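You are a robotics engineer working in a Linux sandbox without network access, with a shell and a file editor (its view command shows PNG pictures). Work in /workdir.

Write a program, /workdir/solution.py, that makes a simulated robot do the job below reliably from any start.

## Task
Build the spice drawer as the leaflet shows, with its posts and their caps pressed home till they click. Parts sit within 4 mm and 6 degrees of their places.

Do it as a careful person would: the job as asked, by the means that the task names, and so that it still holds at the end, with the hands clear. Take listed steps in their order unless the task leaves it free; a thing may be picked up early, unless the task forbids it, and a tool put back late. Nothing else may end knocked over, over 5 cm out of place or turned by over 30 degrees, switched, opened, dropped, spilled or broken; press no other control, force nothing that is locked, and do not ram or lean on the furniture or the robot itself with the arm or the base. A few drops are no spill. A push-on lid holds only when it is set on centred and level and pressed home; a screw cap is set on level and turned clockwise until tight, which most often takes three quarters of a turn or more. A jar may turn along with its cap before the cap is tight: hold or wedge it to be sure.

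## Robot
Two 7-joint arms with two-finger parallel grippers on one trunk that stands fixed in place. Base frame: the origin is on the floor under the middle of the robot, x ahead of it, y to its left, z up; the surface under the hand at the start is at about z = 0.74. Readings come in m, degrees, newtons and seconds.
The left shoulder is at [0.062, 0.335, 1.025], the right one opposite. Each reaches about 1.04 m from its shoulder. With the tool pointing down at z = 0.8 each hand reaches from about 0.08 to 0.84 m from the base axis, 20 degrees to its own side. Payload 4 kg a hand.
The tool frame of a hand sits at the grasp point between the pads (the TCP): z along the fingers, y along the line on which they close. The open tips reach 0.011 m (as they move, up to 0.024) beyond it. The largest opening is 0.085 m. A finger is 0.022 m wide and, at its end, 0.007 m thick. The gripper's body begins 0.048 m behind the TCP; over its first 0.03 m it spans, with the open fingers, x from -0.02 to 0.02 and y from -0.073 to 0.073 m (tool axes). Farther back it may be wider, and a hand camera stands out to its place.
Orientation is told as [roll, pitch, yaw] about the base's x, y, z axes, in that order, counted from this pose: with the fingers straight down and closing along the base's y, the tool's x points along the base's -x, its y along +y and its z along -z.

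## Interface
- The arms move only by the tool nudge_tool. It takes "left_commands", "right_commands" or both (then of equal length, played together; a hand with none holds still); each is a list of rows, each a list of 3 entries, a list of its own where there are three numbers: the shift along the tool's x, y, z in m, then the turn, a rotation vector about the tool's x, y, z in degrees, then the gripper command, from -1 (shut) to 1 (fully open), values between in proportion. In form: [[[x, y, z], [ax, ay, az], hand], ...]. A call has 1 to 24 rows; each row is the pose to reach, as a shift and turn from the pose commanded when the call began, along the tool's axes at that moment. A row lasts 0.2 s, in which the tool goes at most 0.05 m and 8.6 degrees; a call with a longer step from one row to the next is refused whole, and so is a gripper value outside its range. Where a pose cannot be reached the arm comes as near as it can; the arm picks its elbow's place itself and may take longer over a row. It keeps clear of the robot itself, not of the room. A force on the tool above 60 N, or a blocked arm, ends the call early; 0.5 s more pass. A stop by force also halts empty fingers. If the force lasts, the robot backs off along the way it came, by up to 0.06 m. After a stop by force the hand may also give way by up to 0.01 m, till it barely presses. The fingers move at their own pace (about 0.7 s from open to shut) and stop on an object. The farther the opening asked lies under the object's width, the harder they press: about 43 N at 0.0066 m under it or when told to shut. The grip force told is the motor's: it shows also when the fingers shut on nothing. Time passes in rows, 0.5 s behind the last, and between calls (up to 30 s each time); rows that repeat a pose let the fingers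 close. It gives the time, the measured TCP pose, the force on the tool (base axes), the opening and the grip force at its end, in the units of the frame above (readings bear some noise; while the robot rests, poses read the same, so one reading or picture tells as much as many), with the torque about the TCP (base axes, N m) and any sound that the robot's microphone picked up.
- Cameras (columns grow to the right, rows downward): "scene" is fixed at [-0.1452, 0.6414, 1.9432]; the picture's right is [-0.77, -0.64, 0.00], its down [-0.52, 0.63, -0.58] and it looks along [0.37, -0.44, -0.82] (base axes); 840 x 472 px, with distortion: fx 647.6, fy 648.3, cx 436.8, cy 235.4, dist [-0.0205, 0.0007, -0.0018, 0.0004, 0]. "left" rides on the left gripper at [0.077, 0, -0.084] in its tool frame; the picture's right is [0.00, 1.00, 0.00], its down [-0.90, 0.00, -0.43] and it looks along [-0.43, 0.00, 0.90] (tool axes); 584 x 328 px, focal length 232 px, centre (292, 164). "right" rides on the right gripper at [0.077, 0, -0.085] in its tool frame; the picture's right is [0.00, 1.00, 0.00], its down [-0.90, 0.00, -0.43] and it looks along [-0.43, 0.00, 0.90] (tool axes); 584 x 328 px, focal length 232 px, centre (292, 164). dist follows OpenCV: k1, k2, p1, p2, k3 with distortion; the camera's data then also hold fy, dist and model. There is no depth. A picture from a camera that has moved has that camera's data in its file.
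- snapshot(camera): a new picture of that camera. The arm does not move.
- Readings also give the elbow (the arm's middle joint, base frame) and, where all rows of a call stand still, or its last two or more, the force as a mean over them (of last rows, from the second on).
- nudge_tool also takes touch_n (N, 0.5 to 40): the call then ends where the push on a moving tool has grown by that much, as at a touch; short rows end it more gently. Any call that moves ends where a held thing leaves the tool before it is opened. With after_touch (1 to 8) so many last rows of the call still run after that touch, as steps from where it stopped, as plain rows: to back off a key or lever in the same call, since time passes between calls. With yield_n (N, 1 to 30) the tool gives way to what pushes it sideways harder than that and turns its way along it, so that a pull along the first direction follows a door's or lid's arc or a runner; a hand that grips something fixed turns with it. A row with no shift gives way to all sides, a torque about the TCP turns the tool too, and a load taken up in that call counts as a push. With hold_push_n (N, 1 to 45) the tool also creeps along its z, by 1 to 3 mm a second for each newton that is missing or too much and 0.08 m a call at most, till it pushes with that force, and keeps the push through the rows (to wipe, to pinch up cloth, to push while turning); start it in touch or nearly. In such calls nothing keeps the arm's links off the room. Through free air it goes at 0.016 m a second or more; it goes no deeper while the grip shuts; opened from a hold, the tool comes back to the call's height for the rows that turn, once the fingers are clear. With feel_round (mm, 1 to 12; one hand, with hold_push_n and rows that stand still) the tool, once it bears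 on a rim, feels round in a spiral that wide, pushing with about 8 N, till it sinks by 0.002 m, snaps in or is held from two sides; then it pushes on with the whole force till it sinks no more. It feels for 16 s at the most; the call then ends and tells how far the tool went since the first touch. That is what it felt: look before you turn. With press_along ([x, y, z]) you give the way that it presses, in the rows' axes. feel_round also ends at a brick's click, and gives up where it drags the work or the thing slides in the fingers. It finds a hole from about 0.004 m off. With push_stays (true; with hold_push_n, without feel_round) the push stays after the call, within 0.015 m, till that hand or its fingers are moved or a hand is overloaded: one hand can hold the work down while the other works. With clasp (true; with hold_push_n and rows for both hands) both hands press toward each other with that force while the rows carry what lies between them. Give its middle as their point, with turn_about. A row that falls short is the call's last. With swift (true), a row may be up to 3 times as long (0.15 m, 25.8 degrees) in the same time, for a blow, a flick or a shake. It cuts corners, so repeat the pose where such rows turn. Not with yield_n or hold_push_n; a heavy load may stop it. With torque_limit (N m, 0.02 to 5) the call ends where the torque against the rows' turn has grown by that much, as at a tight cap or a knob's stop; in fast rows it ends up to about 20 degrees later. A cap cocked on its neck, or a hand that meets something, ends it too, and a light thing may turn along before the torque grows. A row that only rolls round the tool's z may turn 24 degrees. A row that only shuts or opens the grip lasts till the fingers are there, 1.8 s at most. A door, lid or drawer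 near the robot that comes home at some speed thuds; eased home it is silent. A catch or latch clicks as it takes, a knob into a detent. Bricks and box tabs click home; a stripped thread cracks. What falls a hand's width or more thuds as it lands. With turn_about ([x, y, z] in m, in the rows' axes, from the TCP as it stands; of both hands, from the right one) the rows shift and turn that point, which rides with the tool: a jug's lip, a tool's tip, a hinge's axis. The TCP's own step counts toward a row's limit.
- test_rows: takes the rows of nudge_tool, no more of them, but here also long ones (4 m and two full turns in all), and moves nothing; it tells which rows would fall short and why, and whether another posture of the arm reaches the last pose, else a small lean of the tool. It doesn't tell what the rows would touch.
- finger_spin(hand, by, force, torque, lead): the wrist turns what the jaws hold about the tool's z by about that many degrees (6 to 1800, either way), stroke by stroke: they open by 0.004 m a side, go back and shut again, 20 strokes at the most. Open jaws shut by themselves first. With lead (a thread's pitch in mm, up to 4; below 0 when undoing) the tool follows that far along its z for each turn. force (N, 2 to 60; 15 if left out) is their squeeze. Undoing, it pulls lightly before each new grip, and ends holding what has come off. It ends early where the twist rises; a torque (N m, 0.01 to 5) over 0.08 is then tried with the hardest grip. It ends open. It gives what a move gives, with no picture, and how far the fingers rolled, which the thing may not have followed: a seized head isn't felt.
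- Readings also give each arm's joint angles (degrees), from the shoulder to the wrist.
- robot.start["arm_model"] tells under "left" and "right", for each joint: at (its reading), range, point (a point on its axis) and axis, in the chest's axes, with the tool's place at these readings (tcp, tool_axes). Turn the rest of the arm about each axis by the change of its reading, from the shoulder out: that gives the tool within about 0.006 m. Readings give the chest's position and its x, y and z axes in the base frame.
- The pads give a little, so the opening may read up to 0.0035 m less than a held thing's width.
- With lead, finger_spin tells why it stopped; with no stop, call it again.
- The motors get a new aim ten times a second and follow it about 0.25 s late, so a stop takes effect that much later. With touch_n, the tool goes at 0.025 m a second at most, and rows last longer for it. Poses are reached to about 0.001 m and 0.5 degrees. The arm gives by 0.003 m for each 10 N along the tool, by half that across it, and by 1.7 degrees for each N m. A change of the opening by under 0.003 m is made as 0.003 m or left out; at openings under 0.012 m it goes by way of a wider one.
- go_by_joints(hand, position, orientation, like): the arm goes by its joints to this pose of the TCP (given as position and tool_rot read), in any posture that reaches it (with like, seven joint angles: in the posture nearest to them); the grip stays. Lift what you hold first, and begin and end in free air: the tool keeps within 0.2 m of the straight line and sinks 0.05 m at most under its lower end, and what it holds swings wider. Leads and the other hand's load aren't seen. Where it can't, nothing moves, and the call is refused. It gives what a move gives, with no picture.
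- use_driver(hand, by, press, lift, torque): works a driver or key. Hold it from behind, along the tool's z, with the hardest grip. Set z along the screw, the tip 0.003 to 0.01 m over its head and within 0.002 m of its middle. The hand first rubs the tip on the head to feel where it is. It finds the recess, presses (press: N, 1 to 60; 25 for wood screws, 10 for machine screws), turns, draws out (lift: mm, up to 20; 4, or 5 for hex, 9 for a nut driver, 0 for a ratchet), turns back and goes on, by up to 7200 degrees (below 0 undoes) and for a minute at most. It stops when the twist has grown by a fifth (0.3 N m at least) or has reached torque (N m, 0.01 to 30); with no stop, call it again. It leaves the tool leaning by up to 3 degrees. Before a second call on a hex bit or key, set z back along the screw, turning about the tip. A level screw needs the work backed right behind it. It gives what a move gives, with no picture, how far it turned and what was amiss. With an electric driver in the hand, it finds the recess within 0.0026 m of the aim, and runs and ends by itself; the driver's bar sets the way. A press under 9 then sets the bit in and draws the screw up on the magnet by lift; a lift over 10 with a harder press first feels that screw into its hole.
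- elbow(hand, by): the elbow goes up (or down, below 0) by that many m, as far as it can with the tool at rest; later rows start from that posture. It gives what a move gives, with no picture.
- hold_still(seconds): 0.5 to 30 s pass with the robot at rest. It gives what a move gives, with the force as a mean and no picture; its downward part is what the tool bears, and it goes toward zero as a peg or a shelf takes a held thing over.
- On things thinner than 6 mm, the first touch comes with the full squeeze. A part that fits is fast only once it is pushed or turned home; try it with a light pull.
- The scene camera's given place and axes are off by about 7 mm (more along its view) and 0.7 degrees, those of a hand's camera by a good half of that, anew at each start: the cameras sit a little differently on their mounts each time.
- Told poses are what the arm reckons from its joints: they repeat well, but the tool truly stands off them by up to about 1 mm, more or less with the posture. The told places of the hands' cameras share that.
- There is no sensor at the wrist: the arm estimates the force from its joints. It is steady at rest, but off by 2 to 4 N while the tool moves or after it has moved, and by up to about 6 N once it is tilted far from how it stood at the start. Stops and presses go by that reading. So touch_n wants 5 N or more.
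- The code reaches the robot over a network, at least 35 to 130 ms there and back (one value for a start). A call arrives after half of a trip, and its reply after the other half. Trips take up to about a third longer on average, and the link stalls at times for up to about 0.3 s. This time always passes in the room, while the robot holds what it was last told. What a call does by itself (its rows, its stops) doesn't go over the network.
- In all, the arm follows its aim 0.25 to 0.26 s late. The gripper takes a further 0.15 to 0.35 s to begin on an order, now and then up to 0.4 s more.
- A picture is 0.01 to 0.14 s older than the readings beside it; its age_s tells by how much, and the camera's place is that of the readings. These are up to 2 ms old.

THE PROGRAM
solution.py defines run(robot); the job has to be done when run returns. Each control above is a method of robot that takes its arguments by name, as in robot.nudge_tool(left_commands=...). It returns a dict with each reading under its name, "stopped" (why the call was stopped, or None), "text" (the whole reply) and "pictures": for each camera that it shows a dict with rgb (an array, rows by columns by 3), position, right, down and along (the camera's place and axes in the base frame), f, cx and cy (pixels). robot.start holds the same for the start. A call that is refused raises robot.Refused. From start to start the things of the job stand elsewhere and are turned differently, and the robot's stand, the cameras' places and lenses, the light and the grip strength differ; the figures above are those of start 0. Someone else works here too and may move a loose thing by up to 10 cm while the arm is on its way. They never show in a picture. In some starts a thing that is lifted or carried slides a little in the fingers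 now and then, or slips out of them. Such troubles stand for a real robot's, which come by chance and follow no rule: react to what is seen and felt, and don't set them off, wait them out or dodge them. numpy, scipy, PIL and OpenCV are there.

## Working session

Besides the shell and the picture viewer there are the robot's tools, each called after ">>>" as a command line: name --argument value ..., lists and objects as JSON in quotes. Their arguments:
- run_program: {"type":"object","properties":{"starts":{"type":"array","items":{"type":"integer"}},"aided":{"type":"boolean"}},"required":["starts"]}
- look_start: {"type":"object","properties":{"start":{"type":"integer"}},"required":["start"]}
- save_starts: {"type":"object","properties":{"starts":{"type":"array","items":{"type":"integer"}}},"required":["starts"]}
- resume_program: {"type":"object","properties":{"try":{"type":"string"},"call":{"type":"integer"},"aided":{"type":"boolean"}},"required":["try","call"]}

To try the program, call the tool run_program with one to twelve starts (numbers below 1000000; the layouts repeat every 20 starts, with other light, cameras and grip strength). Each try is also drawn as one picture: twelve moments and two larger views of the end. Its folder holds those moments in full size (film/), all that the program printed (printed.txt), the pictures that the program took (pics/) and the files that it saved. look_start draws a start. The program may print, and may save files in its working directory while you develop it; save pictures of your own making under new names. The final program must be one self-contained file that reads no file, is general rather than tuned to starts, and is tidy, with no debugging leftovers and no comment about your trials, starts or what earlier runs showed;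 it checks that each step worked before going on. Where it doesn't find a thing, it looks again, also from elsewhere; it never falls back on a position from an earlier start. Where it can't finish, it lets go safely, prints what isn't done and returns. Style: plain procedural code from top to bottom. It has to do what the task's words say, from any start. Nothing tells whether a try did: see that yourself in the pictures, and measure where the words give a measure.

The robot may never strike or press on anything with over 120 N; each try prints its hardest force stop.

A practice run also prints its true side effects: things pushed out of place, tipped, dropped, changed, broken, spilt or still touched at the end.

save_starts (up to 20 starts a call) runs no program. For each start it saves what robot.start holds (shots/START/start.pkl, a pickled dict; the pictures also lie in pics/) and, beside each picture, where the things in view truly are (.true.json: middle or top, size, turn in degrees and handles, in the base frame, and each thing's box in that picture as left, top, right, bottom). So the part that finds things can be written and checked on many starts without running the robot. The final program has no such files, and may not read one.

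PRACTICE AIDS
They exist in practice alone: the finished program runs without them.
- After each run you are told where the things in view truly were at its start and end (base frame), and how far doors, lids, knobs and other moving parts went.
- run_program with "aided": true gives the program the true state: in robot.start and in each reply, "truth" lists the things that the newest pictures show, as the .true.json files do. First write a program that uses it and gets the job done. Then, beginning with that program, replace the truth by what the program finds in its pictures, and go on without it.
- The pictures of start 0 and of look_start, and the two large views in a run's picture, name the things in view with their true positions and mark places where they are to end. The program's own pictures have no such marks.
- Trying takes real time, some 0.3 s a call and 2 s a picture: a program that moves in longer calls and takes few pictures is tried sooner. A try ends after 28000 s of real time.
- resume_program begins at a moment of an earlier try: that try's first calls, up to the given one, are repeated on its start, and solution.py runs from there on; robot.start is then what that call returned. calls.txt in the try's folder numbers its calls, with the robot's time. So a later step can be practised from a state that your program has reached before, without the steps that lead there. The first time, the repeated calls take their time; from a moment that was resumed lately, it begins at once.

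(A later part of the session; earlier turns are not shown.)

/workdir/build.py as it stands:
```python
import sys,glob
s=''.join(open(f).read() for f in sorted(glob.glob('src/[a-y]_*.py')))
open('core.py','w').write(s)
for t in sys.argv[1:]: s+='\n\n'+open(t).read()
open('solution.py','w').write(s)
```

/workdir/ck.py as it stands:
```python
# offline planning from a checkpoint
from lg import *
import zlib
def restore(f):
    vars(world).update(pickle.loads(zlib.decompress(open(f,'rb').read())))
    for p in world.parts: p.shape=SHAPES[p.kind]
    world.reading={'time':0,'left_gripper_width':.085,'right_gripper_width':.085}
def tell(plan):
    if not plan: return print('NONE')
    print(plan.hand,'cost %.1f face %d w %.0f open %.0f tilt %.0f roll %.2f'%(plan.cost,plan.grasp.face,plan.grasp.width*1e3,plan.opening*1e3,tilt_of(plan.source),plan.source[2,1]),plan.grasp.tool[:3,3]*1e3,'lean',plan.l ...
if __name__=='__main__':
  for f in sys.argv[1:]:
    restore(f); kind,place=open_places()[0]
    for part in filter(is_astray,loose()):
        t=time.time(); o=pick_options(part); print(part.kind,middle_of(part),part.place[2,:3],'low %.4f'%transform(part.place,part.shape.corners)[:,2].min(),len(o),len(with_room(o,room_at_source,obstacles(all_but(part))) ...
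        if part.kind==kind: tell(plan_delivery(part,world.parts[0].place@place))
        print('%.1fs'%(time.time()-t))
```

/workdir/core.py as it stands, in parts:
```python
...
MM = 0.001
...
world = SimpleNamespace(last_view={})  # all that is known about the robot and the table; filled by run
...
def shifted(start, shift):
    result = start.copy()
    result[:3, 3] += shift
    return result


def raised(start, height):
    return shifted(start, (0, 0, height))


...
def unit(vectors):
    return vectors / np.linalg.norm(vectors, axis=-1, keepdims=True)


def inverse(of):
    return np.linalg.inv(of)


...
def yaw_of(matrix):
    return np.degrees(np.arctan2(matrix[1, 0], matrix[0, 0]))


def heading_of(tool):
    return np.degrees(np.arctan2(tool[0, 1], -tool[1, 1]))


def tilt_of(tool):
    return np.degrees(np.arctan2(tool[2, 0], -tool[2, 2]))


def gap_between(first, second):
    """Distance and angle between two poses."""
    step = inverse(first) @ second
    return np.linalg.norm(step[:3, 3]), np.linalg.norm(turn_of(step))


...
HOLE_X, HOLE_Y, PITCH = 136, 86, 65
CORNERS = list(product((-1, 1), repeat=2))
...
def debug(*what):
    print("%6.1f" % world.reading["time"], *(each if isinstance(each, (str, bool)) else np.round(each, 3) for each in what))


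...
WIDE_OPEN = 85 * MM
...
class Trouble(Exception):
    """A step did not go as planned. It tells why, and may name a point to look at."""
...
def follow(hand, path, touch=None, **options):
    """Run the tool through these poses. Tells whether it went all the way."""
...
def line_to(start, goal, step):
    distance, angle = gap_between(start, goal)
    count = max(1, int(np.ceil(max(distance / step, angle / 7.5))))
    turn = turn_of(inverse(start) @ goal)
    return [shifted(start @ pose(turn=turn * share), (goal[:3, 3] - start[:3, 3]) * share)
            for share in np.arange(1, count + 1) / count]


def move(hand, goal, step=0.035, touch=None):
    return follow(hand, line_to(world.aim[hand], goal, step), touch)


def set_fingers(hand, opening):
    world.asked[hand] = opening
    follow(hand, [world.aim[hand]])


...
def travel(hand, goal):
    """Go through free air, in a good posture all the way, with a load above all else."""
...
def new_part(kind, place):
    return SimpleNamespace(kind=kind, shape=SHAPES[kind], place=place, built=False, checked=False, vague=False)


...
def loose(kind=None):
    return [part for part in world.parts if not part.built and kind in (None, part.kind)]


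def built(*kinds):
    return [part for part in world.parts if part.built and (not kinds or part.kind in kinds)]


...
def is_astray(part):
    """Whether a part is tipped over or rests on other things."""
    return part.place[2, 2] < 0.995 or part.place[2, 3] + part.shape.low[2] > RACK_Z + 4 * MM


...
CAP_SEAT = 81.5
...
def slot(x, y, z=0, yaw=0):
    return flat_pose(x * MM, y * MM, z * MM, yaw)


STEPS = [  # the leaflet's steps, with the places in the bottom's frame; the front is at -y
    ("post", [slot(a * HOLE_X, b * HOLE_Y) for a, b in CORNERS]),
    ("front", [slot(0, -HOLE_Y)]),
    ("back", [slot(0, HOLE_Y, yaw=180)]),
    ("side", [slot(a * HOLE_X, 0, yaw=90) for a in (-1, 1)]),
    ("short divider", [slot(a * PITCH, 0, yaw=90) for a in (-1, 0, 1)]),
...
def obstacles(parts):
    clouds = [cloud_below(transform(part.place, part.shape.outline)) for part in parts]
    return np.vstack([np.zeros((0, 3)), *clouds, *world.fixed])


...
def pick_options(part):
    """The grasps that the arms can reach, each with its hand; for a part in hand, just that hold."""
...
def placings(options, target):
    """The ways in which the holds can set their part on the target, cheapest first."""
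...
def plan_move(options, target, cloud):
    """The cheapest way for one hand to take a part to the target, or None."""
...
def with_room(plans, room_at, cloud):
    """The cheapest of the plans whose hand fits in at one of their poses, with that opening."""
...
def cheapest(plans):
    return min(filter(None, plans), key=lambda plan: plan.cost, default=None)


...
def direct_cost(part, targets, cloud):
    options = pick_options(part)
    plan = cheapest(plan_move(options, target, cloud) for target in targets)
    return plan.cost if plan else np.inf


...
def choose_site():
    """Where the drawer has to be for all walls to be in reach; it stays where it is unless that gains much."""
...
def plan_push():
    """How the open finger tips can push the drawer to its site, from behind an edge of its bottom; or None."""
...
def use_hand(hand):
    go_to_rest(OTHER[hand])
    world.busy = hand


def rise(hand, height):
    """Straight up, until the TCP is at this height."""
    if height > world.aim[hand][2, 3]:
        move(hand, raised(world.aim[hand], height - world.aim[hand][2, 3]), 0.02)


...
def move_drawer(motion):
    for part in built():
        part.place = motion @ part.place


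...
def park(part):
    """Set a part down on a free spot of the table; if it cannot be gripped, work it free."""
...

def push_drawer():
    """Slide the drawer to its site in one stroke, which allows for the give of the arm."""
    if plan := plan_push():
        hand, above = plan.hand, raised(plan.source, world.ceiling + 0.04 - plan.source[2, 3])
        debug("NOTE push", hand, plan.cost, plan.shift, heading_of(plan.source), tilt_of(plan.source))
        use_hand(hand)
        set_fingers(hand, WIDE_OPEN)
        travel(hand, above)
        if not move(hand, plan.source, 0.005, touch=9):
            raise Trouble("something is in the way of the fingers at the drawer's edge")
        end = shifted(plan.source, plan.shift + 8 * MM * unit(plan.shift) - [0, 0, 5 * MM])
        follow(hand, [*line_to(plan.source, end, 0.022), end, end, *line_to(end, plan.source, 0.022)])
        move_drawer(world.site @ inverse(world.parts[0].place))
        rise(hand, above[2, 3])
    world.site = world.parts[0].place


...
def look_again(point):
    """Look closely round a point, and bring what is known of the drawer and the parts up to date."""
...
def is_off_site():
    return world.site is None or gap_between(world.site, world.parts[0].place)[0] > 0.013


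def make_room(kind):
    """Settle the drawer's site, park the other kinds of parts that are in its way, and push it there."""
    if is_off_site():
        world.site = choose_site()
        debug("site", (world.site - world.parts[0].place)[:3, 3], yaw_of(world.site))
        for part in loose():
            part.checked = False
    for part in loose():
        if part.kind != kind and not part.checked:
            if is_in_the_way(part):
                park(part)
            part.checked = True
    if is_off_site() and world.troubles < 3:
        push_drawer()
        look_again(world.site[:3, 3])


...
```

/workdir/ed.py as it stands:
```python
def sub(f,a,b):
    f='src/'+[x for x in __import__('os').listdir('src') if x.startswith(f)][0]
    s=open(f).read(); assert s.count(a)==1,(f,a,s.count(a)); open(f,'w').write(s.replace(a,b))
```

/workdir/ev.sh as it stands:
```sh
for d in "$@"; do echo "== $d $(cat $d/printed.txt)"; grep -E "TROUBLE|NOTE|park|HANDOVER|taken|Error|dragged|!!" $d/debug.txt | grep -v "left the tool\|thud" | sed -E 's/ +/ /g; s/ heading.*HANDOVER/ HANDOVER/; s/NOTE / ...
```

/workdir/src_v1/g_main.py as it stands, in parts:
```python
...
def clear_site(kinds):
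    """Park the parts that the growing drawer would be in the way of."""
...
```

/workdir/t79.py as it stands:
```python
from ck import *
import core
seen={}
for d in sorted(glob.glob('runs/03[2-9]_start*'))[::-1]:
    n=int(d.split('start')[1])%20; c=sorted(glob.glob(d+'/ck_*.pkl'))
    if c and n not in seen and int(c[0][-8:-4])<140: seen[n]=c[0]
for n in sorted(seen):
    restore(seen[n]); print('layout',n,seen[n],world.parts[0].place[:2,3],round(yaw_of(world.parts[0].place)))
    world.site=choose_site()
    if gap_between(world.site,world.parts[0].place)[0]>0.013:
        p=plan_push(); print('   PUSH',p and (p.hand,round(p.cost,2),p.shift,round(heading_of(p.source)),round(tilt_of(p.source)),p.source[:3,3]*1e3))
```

```bash
cd /workdir && cp -r src src_v7 && python3 build.py dbg.py && cat > t81.py <<'EOF'
from ck import *
import core
seen={}
for d in sorted(glob.glob('runs/0[3-5][0-9]_start*'))[::-1]:
    n=int(d.split('start')[1])%20; c=sorted(glob.glob(d+'/ck_*.pkl'))
    if c and int(c[0][-8:-4])<140: seen.setdefault(n,[]).append(c[0])
for n in sorted(seen):
  for f in seen[n][:3 if n in (5,6,18,11) else 1]:
    restore(f); bottom=world.parts[0]
    if len(built())>1: continue
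    print('layout',n,f,bottom.place[:2,3],round(yaw_of(bottom.place)))
    inward = min((side * bottom.place[:3, axis] for side in (-1, 1) for axis in (0, 1)), key=lambda way: way[0])
    walls = [(pick_options(part), places) for kind, places in STEPS[1:4] for part in loose(kind)[:1]]
    for length in (-12,-6,0,15,30,43):
        site=shifted(bottom.place,length*MM*inward)
        cl=obstacles([new_part('post',site@p) for p in STEPS[0][1]])
        out=[]
        for cloud in (cl[:0],cl):
            plans=[plan_move(o,site@p,cloud) for o,ps in walls for p in ps]
            out.append(np.round([p.cost if p else 20 for p in plans],1))
        print('   ',length,*out)
        if length>=0 and out[1].max()<2.5: break
EOF
time python3 t81.py
```

```text
layout 0 runs/036_start320/ck_0088.pkl [ 0.48 -0.  ] -90
    -12 [0.5 0.5 0.1 0.1] [0.5 0.5 0.1 0.1]
    -6 [0.5 0.5 0.1 0.1] [0.5 0.5 0.1 0.1]
    0 [0.5 0.5 0.1 0.1] [0.5 0.5 0.1 0.1]
layout 1 runs/036_start321/ck_0088.pkl [0.55 0.04] -115
    -12 [0.5 0.6 0.1 0.1] [0.5 0.6 2.8 0.6]
    -6 [0.5 0.6 0.1 0.1] [0.5 0.6 2.3 0.6]
    0 [0.5 0.6 0.1 0.1] [0.5 0.6 2.  0.4]
layout 2 runs/056_start382/ck_0089.pkl [ 0.59 -0.05] -86
    -12 [0.5 0.7 0.1 0.1] [0.5 0.7 0.1 0.1]
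    -6 [0.5 0.7 0.1 0.1] [0.5 0.7 0.1 0.1]
    0 [0.5 0.5 0.1 0.1] [0.5 0.5 0.1 0.1]
layout 3 runs/039_start343/ck_0088.pkl [0.53 0.1 ] -90
    -12 [0.5 0.5 0.1 0.1] [0.5 0.5 0.1 0.1]
    -6 [0.5 0.5 0.1 0.1] [0.5 0.5 0.1 0.1]
    0 [0.5 0.5 0.1 0.1] [0.5 0.5 0.1 0.1]
layout 4 runs/039_start344/ck_0111.pkl [ 0.54 -0.05] -90
    -12 [0.5 0.5 0.1 0.1] [0.5 0.5 0.1 0.1]
    -6 [0.5 0.5 0.1 0.1] [0.5 0.5 0.1 0.1]
    0 [0.5 0.5 0.1 0.1] [0.5 0.5 0.1 0.1]
layout 5 runs/056_start385/ck_0088.pkl [0.66 0.02] -178
    -12 [ 0.9  1.1 20.   0.3] [ 0.9  1.1 20.   0.3]
    -6 [ 0.8  1.  20.   0.3] [ 0.8  1.  20.   0.3]
    0 [0.8 1.  4.9 0.3] [ 0.8  1.  20.   0.3]
    15 [0.8 1.  2.8 0.3] [ 0.8  1.  20.   0.3]
    30 [0.8 1.  2.5 0.3] [ 0.8  1.  20.   0.3]
    43 [0.8 0.9 2.3 0.3] [0.8 0.9 3.8 0.3]
layout 5 runs/039_start345/ck_0088.pkl [0.66 0.02] -178
    -12 [ 0.8  1.2 20.   0.3] [ 0.8  1.2 20.   0.3]
    -6 [ 0.8  1.  20.   0.3] [ 0.8  1.  20.   0.3]
    0 [ 0.8  1.  20.   0.3] [ 0.8  1.  20.   0.3]
    15 [0.8 1.  4.5 0.3] [ 0.8  1.  20.   0.3]
    30 [0.8 1.  4.  0.3] [ 0.8  1.  20.   0.3]
    43 [0.8 0.9 2.4 0.3] [0.8 0.9 3.9 0.3]
layout 6 runs/056_start386/ck_0111.pkl [0.64 0.07] -103
    -12 [ 0.6 20.   1.2  0.1] [ 0.7 20.   1.9  0.1]
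    -6 [0.6 5.5 1.2 0.1] [0.6 5.5 1.9 0.1]
    0 [0.6 1.9 1.2 0.1] [0.6 1.9 1.9 0.1]
layout 6 runs/039_start346/ck_0088.pkl [0.68 0.06] -103
    -12 [ 0.6 20.   1.2  0.1] [ 0.7 20.   1.9  0.1]
    -6 [ 0.6 20.   1.2  0.1] [ 0.7 20.   1.9  0.1]
    0 [ 0.6 20.   1.2  0.1] [ 0.7 20.   1.9  0.1]
    15 [ 0.6 20.   1.2  0.1] [ 0.7 20.   1.9  0.1]
    30 [0.6 8.7 1.2 0.1] [0.6 8.7 1.9 0.1]
    43 [0.6 1.7 1.2 0.1] [0.6 1.7 1.9 0.1]
layout 7 runs/039_start347/ck_0109.pkl [ 0.54 -0.1 ] -90
    -12 [0.5 0.5 0.1 0.1] [0.5 0.5 0.1 0.1]
    -6 [0.5 0.5 0.1 0.1] [0.5 0.5 0.1 0.1]
    0 [0.5 0.5 0.1 0.1] [0.5 0.5 0.1 0.1]
layout 8 runs/039_start348/ck_0088.pkl [ 0.54 -0.  ] -90
    -12 [0.7 0.5 0.1 0.1] [0.7 0.5 0.1 0.1]
    -6 [0.7 0.5 0.1 0.1] [0.7 0.5 0.1 0.1]
    0 [0.7 0.5 0.1 0.1] [0.7 0.5 0.1 0.1]
layout 9 runs/039_start349/ck_0109.pkl [0.64 0.  ] -90
    -12 [0.5 1.  0.1 0.1] [0.5 1.  0.1 0.1]
    -6 [0.5 1.  0.1 0.1] [0.5 1.  0.1 0.1]
    0 [0.5 0.9 0.1 0.1] [0.5 0.9 0.1 0.1]
layout 10 runs/056_start390/ck_0088.pkl [0.54 0.  ] -90
    -12 [0.5 0.5 0.1 0.1] [0.5 0.5 0.1 0.1]
    -6 [0.5 0.5 0.1 0.1] [0.5 0.5 0.1 0.1]
    0 [0.5 0.5 0.1 0.1] [0.5 0.5 0.1 0.1]
layout 11 runs/039_start351/ck_0086.pkl [ 0.69 -0.03] -82
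    -12 [0.5 2.3 0.1 0.1] [0.6 2.7 0.1 0.1]
    -6 [0.5 2.1 0.1 0.1] [0.5 2.5 0.1 0.1]
    0 [0.5 2.1 0.1 0.1] [0.5 2.4 0.1 0.1]
layout 12 runs/036_start312/ck_0089.pkl [ 0.63 -0.05] -90
    -12 [0.5 1.9 0.1 0.1] [0.5 1.9 0.1 0.1]
    -6 [0.5 1.2 0.1 0.1] [0.5 1.2 0.1 0.1]
    0 [0.5 1.  0.1 0.1] [0.5 1.  0.1 0.1]
layout 13 runs/036_start313/ck_0088.pkl [0.58 0.05] -93
    -12 [0.5 0.5 0.3 0.1] [0.6 0.5 0.3 0.1]
    -6 [0.5 0.5 0.2 0.1] [0.6 0.5 0.2 0.1]
    0 [0.5 0.5 0.1 0.1] [0.6 0.5 0.1 0.1]
layout 14 runs/056_start374/ck_0088.pkl [ 0.54 -0.  ] -164
    -12 [0.7 0.8 0.8 0.3] [0.7 0.8 0.8 0.3]
    -6 [0.7 0.8 0.7 0.3] [0.7 0.8 0.7 0.3]
    0 [0.7 0.8 0.5 0.3] [0.7 0.8 0.5 0.3]
layout 15 runs/039_start355/ck_0088.pkl [0.58 0.05] -90
    -12 [0.5 0.5 0.1 0.1] [0.5 0.5 0.1 0.1]
    -6 [0.5 0.5 0.1 0.1] [0.5 0.5 0.1 0.1]
    0 [0.5 0.5 0.1 0.1] [0.5 0.5 0.1 0.1]
layout 16 runs/036_start316/ck_0087.pkl [ 0.54 -0.09] -103
    -12 [0.6 0.5 0.1 0.1] [0.6 0.5 0.1 0.1]
    -6 [0.6 0.5 0.1 0.1] [0.6 0.5 0.1 0.1]
    0 [0.6 0.5 0.1 0.1] [0.6 0.5 0.1 0.1]
layout 17 runs/036_start317/ck_0087.pkl [0.65 0.04] -78
    -12 [0.5 0.7 0.2 0.1] [0.5 0.7 0.2 0.1]
    -6 [0.5 0.7 0.1 0.1] [0.5 0.7 0.1 0.1]
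    0 [0.5 0.7 0.1 0.1] [0.5 0.7 0.1 0.1]
layout 18 runs/056_start378/ck_0108.pkl [0.69 0.  ] -90
    -12 [ 0.5 20.   0.3  0.1] [ 0.5 20.   0.3  0.1]
    -6 [0.5 6.4 0.3 0.1] [ 0.5 20.   0.3  0.1]
    0 [0.5 3.6 0.3 0.1] [0.5 6.  0.3 0.1]
    15 [0.5 2.3 0.3 0.1] [0.5 2.7 0.3 0.1]
    30 [0.5 1.3 0.2 0.1] [0.5 1.3 0.2 0.1]
layout 18 runs/039_start358/ck_0109.pkl [ 0.69 -0.  ] -90
    -12 [ 0.5 20.   0.3  0.1] [ 0.5 20.   0.3  0.1]
    -6 [0.5 6.4 0.3 0.1] [ 0.5 20.   0.3  0.1]
    0 [0.5 3.6 0.3 0.1] [0.5 6.  0.3 0.1]
    15 [0.5 2.3 0.3 0.1] [0.5 2.7 0.3 0.1]
    30 [0.5 1.3 0.2 0.1] [0.5 1.3 0.2 0.1]
layout 18 runs/036_start318/ck_0113.pkl [0.69 0.  ] -90
    -12 [ 0.5 20.   0.3  0.1] [ 0.5 20.   0.3  0.1]
    -6 [0.5 6.5 0.3 0.1] [ 0.5 20.   0.3  0.1]
    0 [0.5 3.6 0.3 0.1] [0.5 6.1 0.3 0.1]
    15 [0.5 2.3 0.3 0.1] [0.5 2.7 0.3 0.1]
    30 [0.5 1.3 0.2 0.1] [0.5 1.3 0.2 0.1]
layout 19 runs/039_start359/ck_0110.pkl [0.5  0.04] -179
    -12 [0.8 0.8 0.3 0.3] [0.8 0.8 0.3 0.3]
    -6 [0.8 0.8 0.3 0.3] [0.8 0.8 0.3 0.3]
    0 [0.8 0.8 0.3 0.3] [0.8 0.8 0.3 0.3]
real	0m56.995s
user	0m57.011s
sys	0m0.062s
```

```bash
cd /workdir && ls runs | tail -20; df -h . | tail -1; W=170 sh ev.sh runs/056_start385 | head -40
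```

```text
052_start365
053_start345
053_start346
053_start358
053_start362
053_start365
053_start366
054_start358
054_start365
054_start366
055_start358
055_start366
055_start378
055_start398
056_start374
056_start378
056_start382
056_start385
056_start386
056_start390
/dev/vda        252G   17G   65G  21% /
== runs/056_start385 FAILED RuntimeError('no side can be brought to its place') 8
 303.7 INJECT post 123.27 [0.79 0.11 0.92]
 309.1 TROUBLE Trouble( the post has slipped out [0.78 0.11 0.96]
 358.1 found post [0.77 0.08 0.77] [ 0.01 -1. -0. ] 145.99
 515.7 INJECT post 20.779 [ 0.53 -0.07 0.82]
 520.4 TROUBLE Trouble( the post has slipped out [ 0.53 -0.08 0.86]
 569.5 found post [ 0.53 -0.07 0.8 ] [-0. 0. 1.] -177.259
 770.0 INJECT front 85.631 [0.66 0.11 0.88]
 773.9 TROUBLE Trouble( the front has slipped out [0.66 0.11 0.92]
 823.2 found front [0.66 0.11 0.84] [0.09 0. 1. ] -178.238
 823.2 gone 0.635 0.246
 823.2 found front [0.66 0.11 0.84] [0.09 0. 1. ] -178.238
 857.0 gone 0.281 0.281
 857.0 TROUBLE Trouble( the front is not where it was [0.66 0.11 0.84]
 895.1 found front [0.66 0.11 0.79] [0. 0. 1.] -178.23
1083.9 TROUBLE Trouble( no side can be brought to its place [0.66 0.02 0.76]
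1137.7 park side right 1.937 [ 0.7 -0.31] [ 0.86 -0.22] 0.0
1197.2 TROUBLE Trouble( no side can be brought to its place [0.66 0.02 0.76]
1243.9 park side right 1.776 [ 0.86 -0.22] [ 0.86 -0.22] 0.0
1294.3 TROUBLE Trouble( no side can be brought to its place [0.66 0.02 0.76]
1342.1 park side right 1.776 [ 0.86 -0.22] [ 0.86 -0.22] 0.0
1394.2 TROUBLE Trouble( no side can be brought to its place [0.66 0.02 0.76]
1441.0 park side right 1.776 [ 0.86 -0.22] [ 0.86 -0.22] 0.0
1491.2 TROUBLE Trouble( no side can be brought to its place [0.66 0.02 0.76]
1538.5 park side right 1.776 [ 0.86 -0.22] [ 0.86 -0.22] 0.0
1589.9 TROUBLE Trouble( no side can be brought to its place [0.66 0.02 0.76]
1636.4 park side right 1.776 [ 0.86 -0.22] [ 0.86 -0.22] 0.0
1688.3 TROUBLE Trouble( no side can be brought to its place [0.66 0.02 0.76]
1734.9 park side right 1.776 [ 0.86 -0.22] [ 0.86 -0.22] 0.0
1786.9 TROUBLE Trouble( no side can be brought to its place [0.66 0.02 0.76]
 if reason: raise RuntimeError(reason)
RuntimeError: no side can be brought to its place
```

```bash
cd /workdir && cat > e1.py <<'EOF'
from ed import sub
sub('e_', '''    order = [kind for kind, _ in STEPS]
    step = order.index(part.kind)
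    others = [new_part(kind, world.site @ place) for kind, places in STEPS[:step] for place in places]
    others += [other for other in loose() if order.index(other.kind) >= step and other is not part]
    targets = [world.site @ place for place in STEPS[step][1]]
    return direct_cost(part, targets, obstacles([new_part("bottom", world.site), *others])) > 3.5
''', '''    others = [other for other in loose() if ORDER.index(other.kind) >= ORDER.index(part.kind) and other is not part]
    targets = [world.site @ place for place in dict(STEPS)[part.kind]]
    return direct_cost(part, targets, obstacles(drawer_before(part.kind, world.site) + others)) > 3.5
''')
sub('e_', '''def is_in_the_way(part):''', '''def drawer_before(kind, site):
    """The drawer on a site, as far as it is built when this kind of part is due."""
    return [new_part("bottom", site),
            *(new_part(other, site @ place) for other, places in STEPS[:ORDER.index(kind)] for place in places)]


def is_in_the_way(part):''')
sub('e_', '''    ("cap", [slot(a * HOLE_X, b * HOLE_Y, CAP_SEAT) for a, b in CORNERS]),
]
''', '''    ("cap", [slot(a * HOLE_X, b * HOLE_Y, CAP_SEAT) for a, b in CORNERS]),
]
ORDER = [kind for kind, _ in STEPS]
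''')
sub('e_', '''    walls = [(pick_options(part), places) for kind, places in STEPS[1:4] for part in loose(kind)[:1]]
''', '''    walls = [(kind, pick_options(part), place) for kind, places in STEPS[1:4] for part in loose(kind)[:1] for place in places]
''')
sub('e_', '''        plans = [plan_move(options, site @ place, cloud[:0]) for options, places in walls for place in places]
''', '''        plans = [cheapest(with_room(placings(options, site @ place), room_at_goal, obstacles(drawer_before(kind, site))))
                 for kind, options, place in walls]
''')
sub('g_', '''    else:
        if parts and (world.troubles or is_astray(parts[0])):
''', '''    else:
        world.site = choose_site()
        if parts and (world.troubles or is_astray(parts[0])):
''')
EOF
python3 e1.py && python3 build.py dbg.py && sed -i 's/03\[2-9\]_start/0[3-5][0-9]_start/' t79.py && cat > t82.py <<'EOF'
from ck import *
import core
seen={}
for d in sorted(glob.glob('runs/0[3-5][0-9]_start*'))[::-1]:
    n=int(d.split('start')[1])%20; c=sorted(glob.glob(d+'/ck_*.pkl'))
    if c and int(c[0][-8:-4])<140: seen.setdefault(n,[]).append(c[0])
for n in sorted(seen):
  for f in seen[n][:3 if n in (5,6,18,11) else 1]:
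    restore(f); print('layout',n,f,world.parts[0].place[:2,3],round(yaw_of(world.parts[0].place))); t=time.time()
    world.site=choose_site()
    if gap_between(world.site,world.parts[0].place)[0]>0.013:
        p=plan_push(); print('   PUSH',p and (p.hand,round(p.cost,2),p.shift,round(heading_of(p.source)),round(tilt_of(p.source)),p.source[:3,3]*1e3))
    print('   %.1fs'%(time.time()-t))
EOF
python3 t82.py; ls runs/056_start385/ck_*
```

```text
layout 0 runs/036_start320/ck_0088.pkl [ 0.48 -0.  ] -90
   0.0   site 0.0 [0.28 0.27 0.06 0.06]
   2.8s
layout 1 runs/036_start321/ck_0088.pkl [0.55 0.04] -115
   0.0   site 0.0 [0.31 0.27 0.06 0.06]
   3.1s
layout 2 runs/056_start382/ck_0089.pkl [ 0.59 -0.05] -86
   0.0   site 0.0 [0.28 0.3  0.06 0.06]
   2.4s
layout 3 runs/039_start343/ck_0088.pkl [0.53 0.1 ] -90
   0.0   site 0.0 [0.28 0.28 0.06 0.06]
   2.8s
layout 4 runs/039_start344/ck_0111.pkl [ 0.54 -0.05] -90
   0.0   site 0.0 [0.28 0.26 0.06 0.06]
   2.2s
layout 5 runs/056_start385/ck_0088.pkl [0.66 0.02] -178
   0.0   site 0.0 [ 0.34  0.5  20.    0.06]
   0.0   site 0.015 [ 0.33  0.5  20.    0.06]
   0.0   site 0.03 [ 0.33  0.5  20.    0.06]
   0.0   site 0.043 [0.33 0.42 3.55 0.06]
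   PUSH ('left', np.float64(3.15), array([-0.05, -0.  ,  0.  ]), -178, -30, array([830.61,  21.53, 760.73]))
   5.1s
layout 5 runs/039_start345/ck_0088.pkl [0.66 0.02] -178
   0.0   site 0.0 [ 0.34  0.51 20.    0.06]
   0.0   site 0.015 [ 0.33  0.5  20.    0.06]
   0.0   site 0.03 [ 0.33  0.5  20.    0.06]
   0.0   site 0.043 [0.33 0.43 3.64 0.06]
   PUSH ('left', np.float64(3.15), array([-0.05, -0.  , -0.  ]), -178, -30, array([831.03,  21.78, 760.73]))
   4.4s
layout 6 runs/056_start386/ck_0111.pkl [0.64 0.07] -103
   0.0   site 0.0 [0.28 1.66 1.88 0.06]
   2.2s
layout 6 runs/039_start346/ck_0088.pkl [0.68 0.06] -103
   0.0   site 0.0 [ 0.28 20.    1.84  0.06]
   0.0   site 0.015 [ 0.28 20.    1.83  0.06]
   0.0   site 0.03 [0.28 8.38 1.83 0.06]
   0.0   site 0.043 [0.28 1.46 1.83 0.06]
   PUSH ('left', np.float64(2.1), array([-0.05,  0.01,  0.  ]), -13, 20, array([796.59,  32.87, 759.78]))
   7.8s
layout 7 runs/039_start347/ck_0109.pkl [ 0.54 -0.1 ] -90
   0.0   site 0.0 [0.28 0.26 0.06 0.06]
   2.2s
layout 8 runs/039_start348/ck_0088.pkl [ 0.54 -0.  ] -90
   0.0   site 0.0 [0.39 0.26 0.06 0.06]
   2.3s
layout 9 runs/039_start349/ck_0109.pkl [0.64 0.  ] -90
   0.0   site 0.0 [0.28 0.68 0.06 0.06]
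   2.4s
layout 10 runs/056_start390/ck_0088.pkl [0.54 0.  ] -90
   0.0   site 0.0 [0.28 0.26 0.06 0.06]
   2.3s
layout 11 runs/039_start351/ck_0086.pkl [ 0.69 -0.03] -82
   0.0   site 0.0 [0.28 2.21 0.06 0.06]
   2.4s
layout 12 runs/036_start312/ck_0089.pkl [ 0.63 -0.05] -90
   0.0   site 0.0 [0.28 0.78 0.06 0.06]
   2.2s
layout 13 runs/036_start313/ck_0088.pkl [0.58 0.05] -93
   0.0   site 0.0 [0.28 0.27 0.1  0.06]
   2.9s
layout 14 runs/056_start374/ck_0088.pkl [ 0.54 -0.  ] -164
   0.0   site 0.0 [0.28 0.33 0.23 0.06]
   2.7s
layout 15 runs/039_start355/ck_0088.pkl [0.58 0.05] -90
   0.0   site 0.0 [0.28 0.26 0.06 0.06]
   2.8s
layout 16 runs/036_start316/ck_0087.pkl [ 0.54 -0.09] -103
   0.0   site 0.0 [0.28 0.26 0.06 0.06]
   2.1s
layout 17 runs/036_start317/ck_0087.pkl [0.65 0.04] -78
   0.0   site 0.0 [0.28 0.44 0.06 0.06]
   2.9s
layout 18 runs/056_start378/ck_0108.pkl [0.69 0.  ] -90
   0.0   site 0.0 [0.28 5.79 0.33 0.06]
   0.0   site 0.015 [0.28 2.42 0.33 0.06]
   4.0s
layout 18 runs/039_start358/ck_0109.pkl [ 0.69 -0.  ] -90
   0.0   site 0.0 [0.28 5.8  0.33 0.06]
   0.0   site 0.015 [0.28 2.43 0.33 0.06]
   4.0s
layout 18 runs/036_start318/ck_0113.pkl [0.69 0.  ] -90
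   0.0   site 0.0 [0.28 5.82 0.33 0.06]
   0.0   site 0.015 [0.28 2.46 0.33 0.06]
   4.0s
layout 19 runs/039_start359/ck_0110.pkl [0.5  0.04] -179
   0.0   site 0.0 [0.28 0.27 0.06 0.09]
   2.6s
runs/056_start385/ck_0088.pkl
runs/056_start385/ck_0135.pkl
runs/056_start385/ck_0192.pkl
runs/056_start385/ck_0246.pkl
runs/056_start385/ck_0302.pkl
runs/056_start385/ck_0348.pkl
runs/056_start385/ck_0398.pkl
runs/056_start385/ck_0465.pkl
runs/056_start385/ck_0491.pkl
runs/056_start385/ck_0554.pkl
runs/056_start385/ck_0597.pkl
runs/056_start385/ck_0625.pkl
runs/056_start385/ck_0676.pkl
runs/056_start385/ck_0728.pkl
runs/056_start385/ck_0779.pkl
runs/056_start385/ck_0831.pkl
runs/056_start385/ck_0882.pkl
runs/056_start385/ck_0933.pkl
```

```bash
cd /workdir && cat > t83.py <<'EOF'
from ck import *
restore('runs/056_start385/ck_0625.pkl'); print([p.kind for p in built()], world.troubles)
b=world.parts[0]
inward = min((side * b.place[:3, axis] for side in (-1, 1) for axis in (0, 1)), key=lambda way: way[0])
for L in (30,33,36,39,41,43,46,50):
    site=shifted(b.place,L*MM*inward); o=pick_options(loose('side')[0])
    print(L,[ (lambda p: p and round(p.cost,1))(cheapest(with_room(placings(o,site@pl),room_at_goal,obstacles(drawer_before('side',site))))) for pl in dict(STEPS)['side']])
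world.site=choose_site(); p=plan_push(); print('   PUSH',p and (p.hand,round(p.cost,2),p.shift,round(heading_of(p.source)),round(tilt_of(p.source)),p.source[:3,3]*1e3))
EOF
python3 t83.py; grep -h -A6 "NOTE push" runs/05[3-6]_*/debug.txt | grep -E "push|drawer" | head -40; cat mkres.py
```

```text
['bottom', 'post', 'post', 'back', 'side', 'post', 'post', 'front'] 1
30 [None, np.float64(0.1)]
33 [None, np.float64(0.1)]
36 [np.float64(4.0), np.float64(0.1)]
39 [np.float64(3.8), np.float64(0.1)]
41 [np.float64(3.7), np.float64(0.1)]
43 [np.float64(3.6), np.float64(0.1)]
46 [np.float64(3.5), np.float64(0.1)]
50 [np.float64(2.2), np.float64(0.1)]
   0.0   site 0.0 [20.    0.06]
   0.0   site 0.015 [20.    0.06]
   0.0   site 0.03 [20.    0.06]
   0.0   site 0.043 [3.59 0.06]
   PUSH None
 166.6 NOTE push left 3.149 [-0.05 -0.    0.  ] -178.059 -30.0
 218.3   push [-4.18  0.11  1.07] [ 2.5 -1.8  1. ]
 219.6   push [-8.38 -0.69  0.87] [ 4.3 -2.1  1.2]
 220.8   push [-11.88   0.81   2.77] [ 7.8 -0.2  1.2]
 222.1   push [-15.38   0.81   4.07] [ 8.7 -0.5  4.4]
 223.5   push [-19.98   0.31   4.97] [10.  -0.2  6.4]
 224.8   push [-24.08  -0.69   6.07] [11.7 -0.9  9. ]
 158.3 NOTE push left 2.101 [-0.05  0.01  0.  ] -13.141 20.0
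 214.2   push [-4.14  1.52  0.52] [ 0.1 -0.7 -1.2]
 215.5   push [-7.64  1.32  0.72] [ 3.4 -1.9 -0.2]
 216.7   push [-11.94   2.72   3.02] [ 5.4 -1.1  1.5]
 218.1   push [-15.74   4.02   3.62] [ 5.9 -2.2  5. ]
 219.5   push [-20.84   5.12   3.22] [ 7.  -2.6  2.8]
 220.7   push [-25.44   6.32   2.12] [ 7.4 -1.4  4.7]
 254.8 NOTE push right 2.652 [-0.02 -0.   -0.  ] -179.987 -25.0
 288.0   push [-4.23 -0.53  0.19] [ 0.5  0.5 -1.2]
 289.2   push [-8.23 -0.03  0.39] [ 3.5  0.1 -1. ]
 290.4   push [-12.13   0.57   2.79] [4.8 0.2 0.1]
 291.7   push [-15.83   0.07   4.09] [6.  0.1 4.4]
 293.1   push [-20.93  -0.23   4.69] [7.9 0.4 6.2]
 155.6 NOTE push left 3.149 [-0.05 -0.   -0.  ] -178.108 -30.0
 207.4   push [-3.75  0.12  0.47] [ 0.9 -0.6  0.5]
 208.8   push [-8.15 -0.38  0.07] [ 2.8 -0.3  0.8]
 210.0   push [-12.05   0.12   2.17] [ 4.8 -0.4  1.5]
 211.4   push [-16.15   0.03   3.77] [ 7.4 -0.4  4.9]
 212.9   push [-20.25  -0.38   4.77] [ 9.  -1.   6.1]
 214.3   push [-24.65  -0.57   5.77] [11.4  0.2  8.9]
 145.4 NOTE push left 2.101 [-0.05  0.01  0.  ] -13.09 20.0
 199.8   push [-4.22  1.06 -0.28] [-0.2  1.3  1.3]
 200.9   push [-8.12  2.06  0.62] [ 2.5 -0.3  0.2]
 202.1   push [-11.22   3.06   2.62] [ 4.2 -0.7  0.4]
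 203.4   push [-16.22   4.26   4.02] [ 7.6 -1.4  3.9]
 204.8   push [-19.82   4.66   3.72] [ 7.5 -0.7  5.2]
 206.1   push [-25.82   5.86   2.92] [ 7.6 -2.2  6.8]
 146.6 NOTE push left 2.101 [-0.05  0.01 -0.  ] -13.058 20.0
 220.1   drawer left 0.979 994 [ 4.29 -0.52 -0.  ] [-0.    0.    0.32]
# usage: mkres.py checkpoint.pkl [extra.py]
import sys,base64,subprocess,re
subprocess.run(['python3','build.py','dbg.py'])
n=int(re.findall(r'\d+',sys.argv[1])[-1])
s=open('solution.py').read()+'\nRESUME=(%d,%r)\n'%(n,base64.b64encode(open(sys.argv[1],'rb').read()))
if len(sys.argv)>2: s+=open(sys.argv[2]).read()
open('solution.py','w').write(s)
```

```bash
cd /workdir && cat > e1.py <<'EOF'
from ed import sub
sub('g_', '''def make_room(kind):
    """Settle the drawer's site, park the other kinds of parts that are in its way, and push it there."""
    if is_off_site():
        world.site = choose_site()
        debug("site", (world.site - world.parts[0].place)[:3, 3], yaw_of(world.site))
        for part in loose():
            part.checked = False
    for part in loose():
        if part.kind != kind and not part.checked:
            if is_in_the_way(part):
                park(part)
            part.checked = True
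    if is_off_site() and world.troubles < 3:
        push_drawer()
        look_again(world.site[:3, 3])
''', '''def clear_site(kind):
    """Settle the drawer's site, and park the other kinds of parts that are in its way."""
    if is_off_site():
        world.site = choose_site()
        debug("site", (world.site - world.parts[0].place)[:3, 3], yaw_of(world.site))
        for part in loose():
            part.checked = False
    for part in loose():
        if part.kind != kind and not part.checked:
            if is_in_the_way(part):
                park(part)
            part.checked = True


def make_room(kind):
    """Clear the drawer's site and push it there; again if it has not come far enough."""
    for _ in range(3):
        clear_site(kind)
        if not is_off_site() or world.troubles > 2:
            return
        if not (plan := plan_push()):
            break
        push_drawer(plan)
        look_again(world.site[:3, 3])
        world.site = choose_site()
    world.site = world.parts[0].place
''')
sub('f_', '''def push_drawer():
    """Slide the drawer to its site in one stroke, which allows for the give of the arm."""
    if plan := plan_push():
        hand, above = plan.hand, raised(plan.source, world.ceiling + 0.04 - plan.source[2, 3])
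        debug("NOTE push", hand, plan.cost, plan.shift, heading_of(plan.source), tilt_of(plan.source))
        use_hand(hand)
        set_fingers(hand, WIDE_OPEN)
        travel(hand, above)
        if not move(hand, plan.source, 0.005, touch=9):
            raise Trouble("something is in the way of the fingers at the drawer's edge")
        end = shifted(plan.source, plan.shift + 8 * MM * unit(plan.shift) - [0, 0, 5 * MM])
        follow(hand, [*line_to(plan.source, end, 0.022), end, end, *line_to(end, plan.source, 0.022)])
        move_drawer(world.site @ inverse(world.parts[0].place))
        rise(hand, above[2, 3])
    world.site = world.parts[0].place
''', '''def push_drawer(plan):
    """Slide the drawer to its site in one stroke, which allows for the give of the arm."""
    hand, above = plan.hand, raised(plan.source, world.ceiling + 0.04 - plan.source[2, 3])
    debug("NOTE push", hand, plan.cost, plan.shift, heading_of(plan.source), tilt_of(plan.source))
    use_hand(hand)
    set_fingers(hand, WIDE_OPEN)
    travel(hand, above)
    if not move(hand, plan.source, 0.005, touch=9):
        raise Trouble("something is in the way of the fingers at the drawer's edge")
    end = shifted(plan.source, plan.shift + 8 * MM * unit(plan.shift) - [0, 0, 5 * MM])
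    follow(hand, [*line_to(plan.source, end, 0.022), end, end, *line_to(end, plan.source, 0.022)])
    move_drawer(world.site @ inverse(world.parts[0].place))
    rise(hand, above[2, 3])
''')
EOF
python3 e1.py && python3 build.py dbg.py; grep -n "CK\|BUILD" runs/056_start378/debug.txt | head -30; cat src/d_finding.py | sed -n 1,120p
```

```text
33:CK 108 222.2
34: 222.2 BUILD post right 0.323 [ 0.6  -0.22] to [ 0.77 -0.14] heading 89.662 tilt 15.0 [-1.75  0.   81.96] 0.04 
61:CK 153 297.3
62: 297.3 BUILD post left 1.467 [ 0.6  -0.28] to [0.77 0.14] heading -90.181 tilt 35.0 [ 3.33 -0.   81.91] 0.04 
110:CK 212 426.9
111: 426.9 BUILD post right 5.82 [ 0.54 -0.27] to [0.77 0.14] heading -107.098 tilt 4.625 [-14.8    0.    14.66] 0.04 HANDOVER
143:CK 282 586.2
144: 586.2 BUILD post right 0.064 [ 0.6  -0.34] to [ 0.6  -0.14] heading -89.799 tilt 5.001 [ 0.55 -0.   80.8 ] 0.04 
165:CK 341 703.9
166: 703.9 BUILD post right 0.077 [ 0.6  -0.14] to [0.6  0.14] heading 91.177 tilt 14.999 [ 1.75 -0.   81.96] 0.04 
198:CK 449 944.0
199: 944.0 BUILD post right 0.468 [ 0.6 -0.4] to [0.62 0.18] heading 89.644 tilt 25.0 [-2.8   0.   82.33] 0.04 
230:CK 496 1014.5
231:1014.5 BUILD front left 0.454 [0.56 0.52] to [0.58 0.05] heading -45.0 tilt 15.0 [28.66  0.   71.27] 0.022 
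263:CK 560 1111.4
264:1111.4 BUILD back left 8.565 [0.72 0.56] to [0.74 0.  ] heading 135.0 tilt -5.0 [97.75  0.   59.11] 0.022 HANDOVER
282:CK 633 1239.6
283:1239.6 BUILD side right 3.811 [ 0.74 -0.21] to [0.7  0.16] heading 0.15 tilt 45.0 [-12.53   0.    73.92] 0.022 
313:CK 670 1299.1
314:1299.1 BUILD side right 0.105 [ 0.74 -0.26] to [ 0.62 -0.1 ] heading 0.064 tilt 15.0 [-2.37  0.   60.27] 0.022 
344:CK 708 1350.8
345:1350.8 BUILD short divider right 0.902 [ 0.74 -0.35] to [0.68 0.09] heading -0.055 tilt 15.0 [-35.94   0.    60.24] 0.021 
381:CK 747 1402.0
382:1402.0 BUILD short divider right 0.105 [ 0.74 -0.3 ] to [0.66 0.03] heading -0.001 tilt 15.0 [-2.36  0.   52.24] 0.021 
418:CK 786 1453.5
419:1453.5 BUILD short divider right 0.106 [ 0.74 -0.39] to [ 0.64 -0.03] heading 0.18 tilt 15.0 [-2.36  0.   52.24] 0.021 
448:CK 840 1544.4
449:1544.4 BUILD short divider left 0.067 [ 0.64 -0.03] to [ 0.64 -0.03] heading -17.691 tilt 7.0 [-2.36  0.   52.24] 0.021 
486:CK 883 1627.8
487:1627.8 BUILD long divider left 0.53 [0.67 0.33] to [0.66 0.03] heading 0.043 tilt 5.0 [31.75  0.   51.09] 0.021 


# ---------------------------------------------------------------- finding the parts

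TABLE_Z, MAT_Z, RACK_Z = 0.740, 0.743, 0.744
CELL = 2 * MM
COUNTS = {"post": 4, "front": 1, "back": 1, "long divider": 1, "side": 2, "short divider": 3,
          "long rail": 2, "short rail": 2, "cap": 4}
COLOURS = {  # against the white of the bottom: log of brightness, log of red over blue
    "bottom": (0, 0), "post": (-0.3, -0.05), "front": (-0.5, -0.3), "back": (-0.55, 0.72),
    "side": (-0.55, 0.72), "short divider": (-1.05, 0.5), "long divider": (-1.05, 0.5),
    "long rail": (0, -0.05), "short rail": (0, -0.05), "cap": (-1.3, -0.1), "table": (-0.3, 0.3)}


def new_part(kind, place):
    return SimpleNamespace(kind=kind, shape=SHAPES[kind], place=place, built=False, checked=False, vague=False)


def all_but(*parts):
    return [part for part in world.parts if not any(part is other for other in parts)]


def loose(kind=None):
    return [part for part in world.parts if not part.built and kind in (None, part.kind)]


def built(*kinds):
    return [part for part in world.parts if part.built and (not kinds or part.kind in kinds)]


def lose(part):
    world.parts = all_but(part)
    world.lost.append(part)
    world.searched = False


def is_astray(part):
    """Whether a part is tipped over or rests on other things."""
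    return part.place[2, 2] < 0.995 or part.place[2, 3] + part.shape.low[2] > RACK_Z + 4 * MM


def blockers_but(*parts):
    return [(part.place, part.shape.boxes) for part in all_but(*parts)]


def likeness(kind, colours, tolerance=0.6):
    logs = np.log(colours + 0.02)
    brightness, warmth = COLOURS[kind]
    return np.exp(-0.5 * ((logs.mean(-1) - brightness) / tolerance) ** 2
                  - 0.5 * ((logs[..., 0] - logs[..., 2] - warmth) / 0.18) ** 2)


def top_view(views, height, region):
    """The views laid onto a level plane: their mean edge field and colour, and their weight."""
    size = np.round((region[1] - region[0]) / (4 * CELL)).astype(int)
    coarse = np.stack(np.meshgrid(*map(np.arange, size)), axis=-1).reshape(-1, 2) * 4 + 1.5
    coarse = np.column_stack([coarse * CELL + region[0], np.full(len(coarse), height)])
    plane = np.array([[CELL, 0, region[0, 0]], [0, CELL, region[0, 1]], [0, 0, height], [0, 0, 1]])
    total = np.zeros((*4 * size[::-1], 6), np.float32)
    for view in views:
        camera = camera_of(view)
        pixels, depth = project(view, coarse)
        weight = 0.027 * (camera[2, 3] - height) / np.linalg.norm(coarse - camera[:3, 3], axis=1) ** 4
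        near = in_picture(view, pixels, 8) & (depth > 0.02) & (weight > 0.08)
        if not near.any():
            continue
        near[near] = ~hidden(view, coarse[near], blockers_but())
        weight = (np.minimum(weight, 1) * near).reshape(size[::-1]).astype(np.float32)
        weight = cv2.resize(cv2.erode(weight, np.ones((2, 2))), None, fx=4, fy=4)[..., None]
        lens = np.diag([view.focal, view.focal, 1.0])
        lens[:2, 2] = view.centre
        flat = cv2.warpPerspective(view.rgb, lens @ inverse(camera)[:3] @ plane, tuple(4 * size),
                                   flags=cv2.INTER_LINEAR | cv2.WARP_INVERSE_MAP)
        total += weight * np.dstack([edge_field(flat), flat / world.white[view.hand], 0 * weight + 1])
    weight = total[..., 5:]
    return total[..., :2] / (weight + 0.2), total[..., 2:5] / (weight + 1e-6), weight[..., 0]


def floors_of(kind):
    """Rails and caps are laid out on the table, the other parts mostly in racks."""
    return [TABLE_Z] if kind in ("long rail", "short rail", "cap") else [TABLE_Z, RACK_Z]


def likely_places(kind, views, region):
    """Where the top of an upright part shows its outline and colour, best first."""
    shape = SHAPES[kind]
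    rest = pose((0, 0, (MAT_Z if kind == "bottom" else floors_of(kind)[-1]) - shape.low[2]))
    points, directions = transform(rest, shape.points), shape.directions
    level = np.abs(directions[:, 2]) < 0.1
    level &= points[:, 2] > points[level, 2].max() - MM
    edges, colours, _ = top_view(views, points[level, 2].max(), region)
    rim, slants = points[level, :2], np.arctan2(directions[level, 1], directions[level, 0])
    middle, half = rim.mean(0), np.ptp(rim, axis=0) / 2
    face = middle + (rim - middle) * np.where(half < 4 * MM, 0, 0.7)
    outermost = np.abs(rim - middle) > half - MM
    around = (rim + 6 * MM * np.sign(rim - middle) * outermost)[outermost.any(1)]
    radius = int(np.linalg.norm(around, axis=1).max() / CELL) + 2
    maps = np.pad(np.dstack([edges, likeness(kind, colours)]), [(radius, radius)] * 2 + [(0, 0)])
    best = np.zeros(edges.shape[:2], np.float32)
    best_yaw = best.copy()
    for yaw in np.arange(0, np.pi, min(2 / radius, 0.15)):
        into_cells = np.array([[np.cos(yaw), np.sin(yaw)], [-np.sin(yaw), np.cos(yaw)]]) / CELL
        template = np.zeros((2 * radius + 1, 2 * radius + 1, 3), np.float32)
        for spots, channel, values in ((rim, 0, -np.cos(2 * (slants + yaw))),
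                                       (rim, 1, -np.sin(2 * (slants + yaw))),
                                       (face, 2, 0.7), (around, 2, -0.35)):
            columns, rows = np.round(spots @ into_cells + radius).astype(int).T
            np.add.at(template, (rows, columns, channel), values / len(spots))
        score = cv2.matchTemplate(maps, template, cv2.TM_CCORR)
        best_yaw[score > best], best = yaw, np.maximum(best, score)
    places = []
    while best.max() > 0.4 and len(places) < 16:
        row, column = np.unravel_index(best.argmax(), best.shape)
        cell, yaw = np.array([column, row]), best_yaw[row, column]
        places.append((best.max(), flat_pose(*region[0] + cell * CELL, 0, np.degrees(yaw)) @ rest))
        reach = 0.6 * radius * np.array([np.cos(yaw), np.sin(yaw)])
        cv2.line(best, np.int32(cell - reach), np.int32(cell + reach), 0, 12)
    return places
```

```bash
cd /workdir && W=170 sh ev.sh runs/056_start378 | head -30; grep -n "snap" runs/056_start378/replies.txt | head
```

```text
== runs/056_start378 DONE 21
 151.0 park short rail left 6.75 [0.82 0.07] [0.48 0.12] -90.0
 333.1 TROUBLE Trouble( the post has slipped out [ 0.61 -0.28 0.86]
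 375.3 found post [ 0.55 -0.23 0.75] [-1. 0.07 -0.01] 166.677
 375.3 gone 0.312 0.263
 375.3 found cap [ 0.52 -0.18 0.75] [-0.01 -0. 1. ] 102.754
 426.9 found post [ 0.55 -0.23 0.75] [-1. 0.02 0.01] 146.549
 426.9 BUILD post right 5.82 [ 0.54 -0.27] to [0.77 0.14] HANDOVER
 521.2 taken 24.5 [-1.4 0.2 1.3] [ 1.1 0.2 -0.9]
 640.0 INJECT post 123.506 [ 0.6 -0.14 0.92]
 643.9 TROUBLE Trouble( the post has slipped out [ 0.6 -0.13 0.96]
 703.9 found post [ 0.6 -0.14 0.8 ] [0. 0. 1.] -88.847
 730.9 TROUBLE Trouble( the post has slipped out [0.61 0.13 0.96]
 778.3 found post [ 0.54 -0.07 0.8 ] [-0. -0. 1.] -105.973
 778.3 park front left 1.461 [0.66 0.23] [0.56 0.52] -45.0
 825.8 park back left 10.394 [0.67 0.28] [0.72 0.56] 135.0
 866.9 park cap right 3.922 [ 0.52 -0. ] [0.48 0.28] 0.0
1111.4 BUILD back left 8.565 [0.72 0.56] to [0.74 0. ] HANDOVER
1161.1 taken 5.9 [ 0.5 -1.1 1.2] [-1.2 -1.3 -0.1]
1190.9 INJECT back 110.94 [0.74 0. 0.9 ]
1194.5 TROUBLE Trouble( the back has slipped out [ 0.73 -0.01 0.94]
1239.6 found back [0.74 0. 0.79] [-0. -0. 1.] 72.887
1486.0 INJECT short divider 75.629 [ 0.64 -0.03 0.86]
1490.1 TROUBLE Trouble( the short divider has slipped out [ 0.63 -0.03 0.9 ]
1544.4 found short divider [ 0.64 -0.03 0.83] [-0.14 0.02 0.99] -17.559
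1649.3 TROUBLE Trouble( the long divider has slipped out [0.67 0.33 0.91]
1695.0 found long divider [0.66 0.33 0.78] [0.09 0.01 1. ] -3.662
1928.8 INJECT long rail 19.9 [0.58 0.05 0.85]
1932.6 TROUBLE Trouble( the long rail has slipped out [0.58 0.05 0.89]
1985.6 found long rail [0.58 0.06 0.83] [0. 0. 1.] -107.209
105:145 284.5 nudge right [0.7699, -0.136, 0.8415] [-6.4, 0.4, 15.8] [-0.07, -0.29, -0.13] 0.0241 36.6 [ 10  60 -19  49  25  58 -28]  heard: snap
206:274 573.1 nudge left [0.7692, 0.1361, 0.8425] [-8.3, 2.5, 23.5] [0.05, -0.16, -0.02] 0.0241 36.7 [  9  59 -20  51  27  57 -30]  heard: snap
268:353 727.5 nudge right [0.5984, -0.1374, 0.9642] [-1.0, 0.2, -8.6] [-0.13, 0.47, 0.03] 0.0241 36.9 [ -3  40 -29  69   4  69  70]  heard: snap
381:489 1005.5 nudge right [0.6164, 0.1817, 0.8412] [-6.5, -3.6, 25.9] [0.46, 0.18, -0.14] 0.0241 36.6 [ 26  59 -23  57   6  42  34]  heard: snap
877:1195 2131.5 nudge left [0.7774, 0.1343, 0.87] [-7.8, -0.7, 21.5] [0.07, 0.15, 0.26] 0.0308 36.7 [  7  59 -20  46  20  61  -6]  heard: snap
962:1301 2298.5 nudge right [0.6972, -0.1252, 0.8676] [-7.7, -4.9, 34.5] [-0.11, 0.45, -0.08] 0.0308 36.8 [ 12  53 -20  59  26  62 -51]  heard: snap
1013:1371 2412.2 nudge left [0.6171, 0.1848, 0.8702] [-3.1, 0.1, 22.6] [-0.45, 0.09, 0.15] 0.0308 37.4 [  0  47 -25  72  16  63  82]  heard: snap
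1084:1461 2507.3 nudge right [0.5363, -0.0769, 0.8672] [-5.7, -3.1, 31.8] [0.15, 0.09, 0.03] 0.0308 37.0 [  9  42 -28  85  19  54  30]  heard: snap
```

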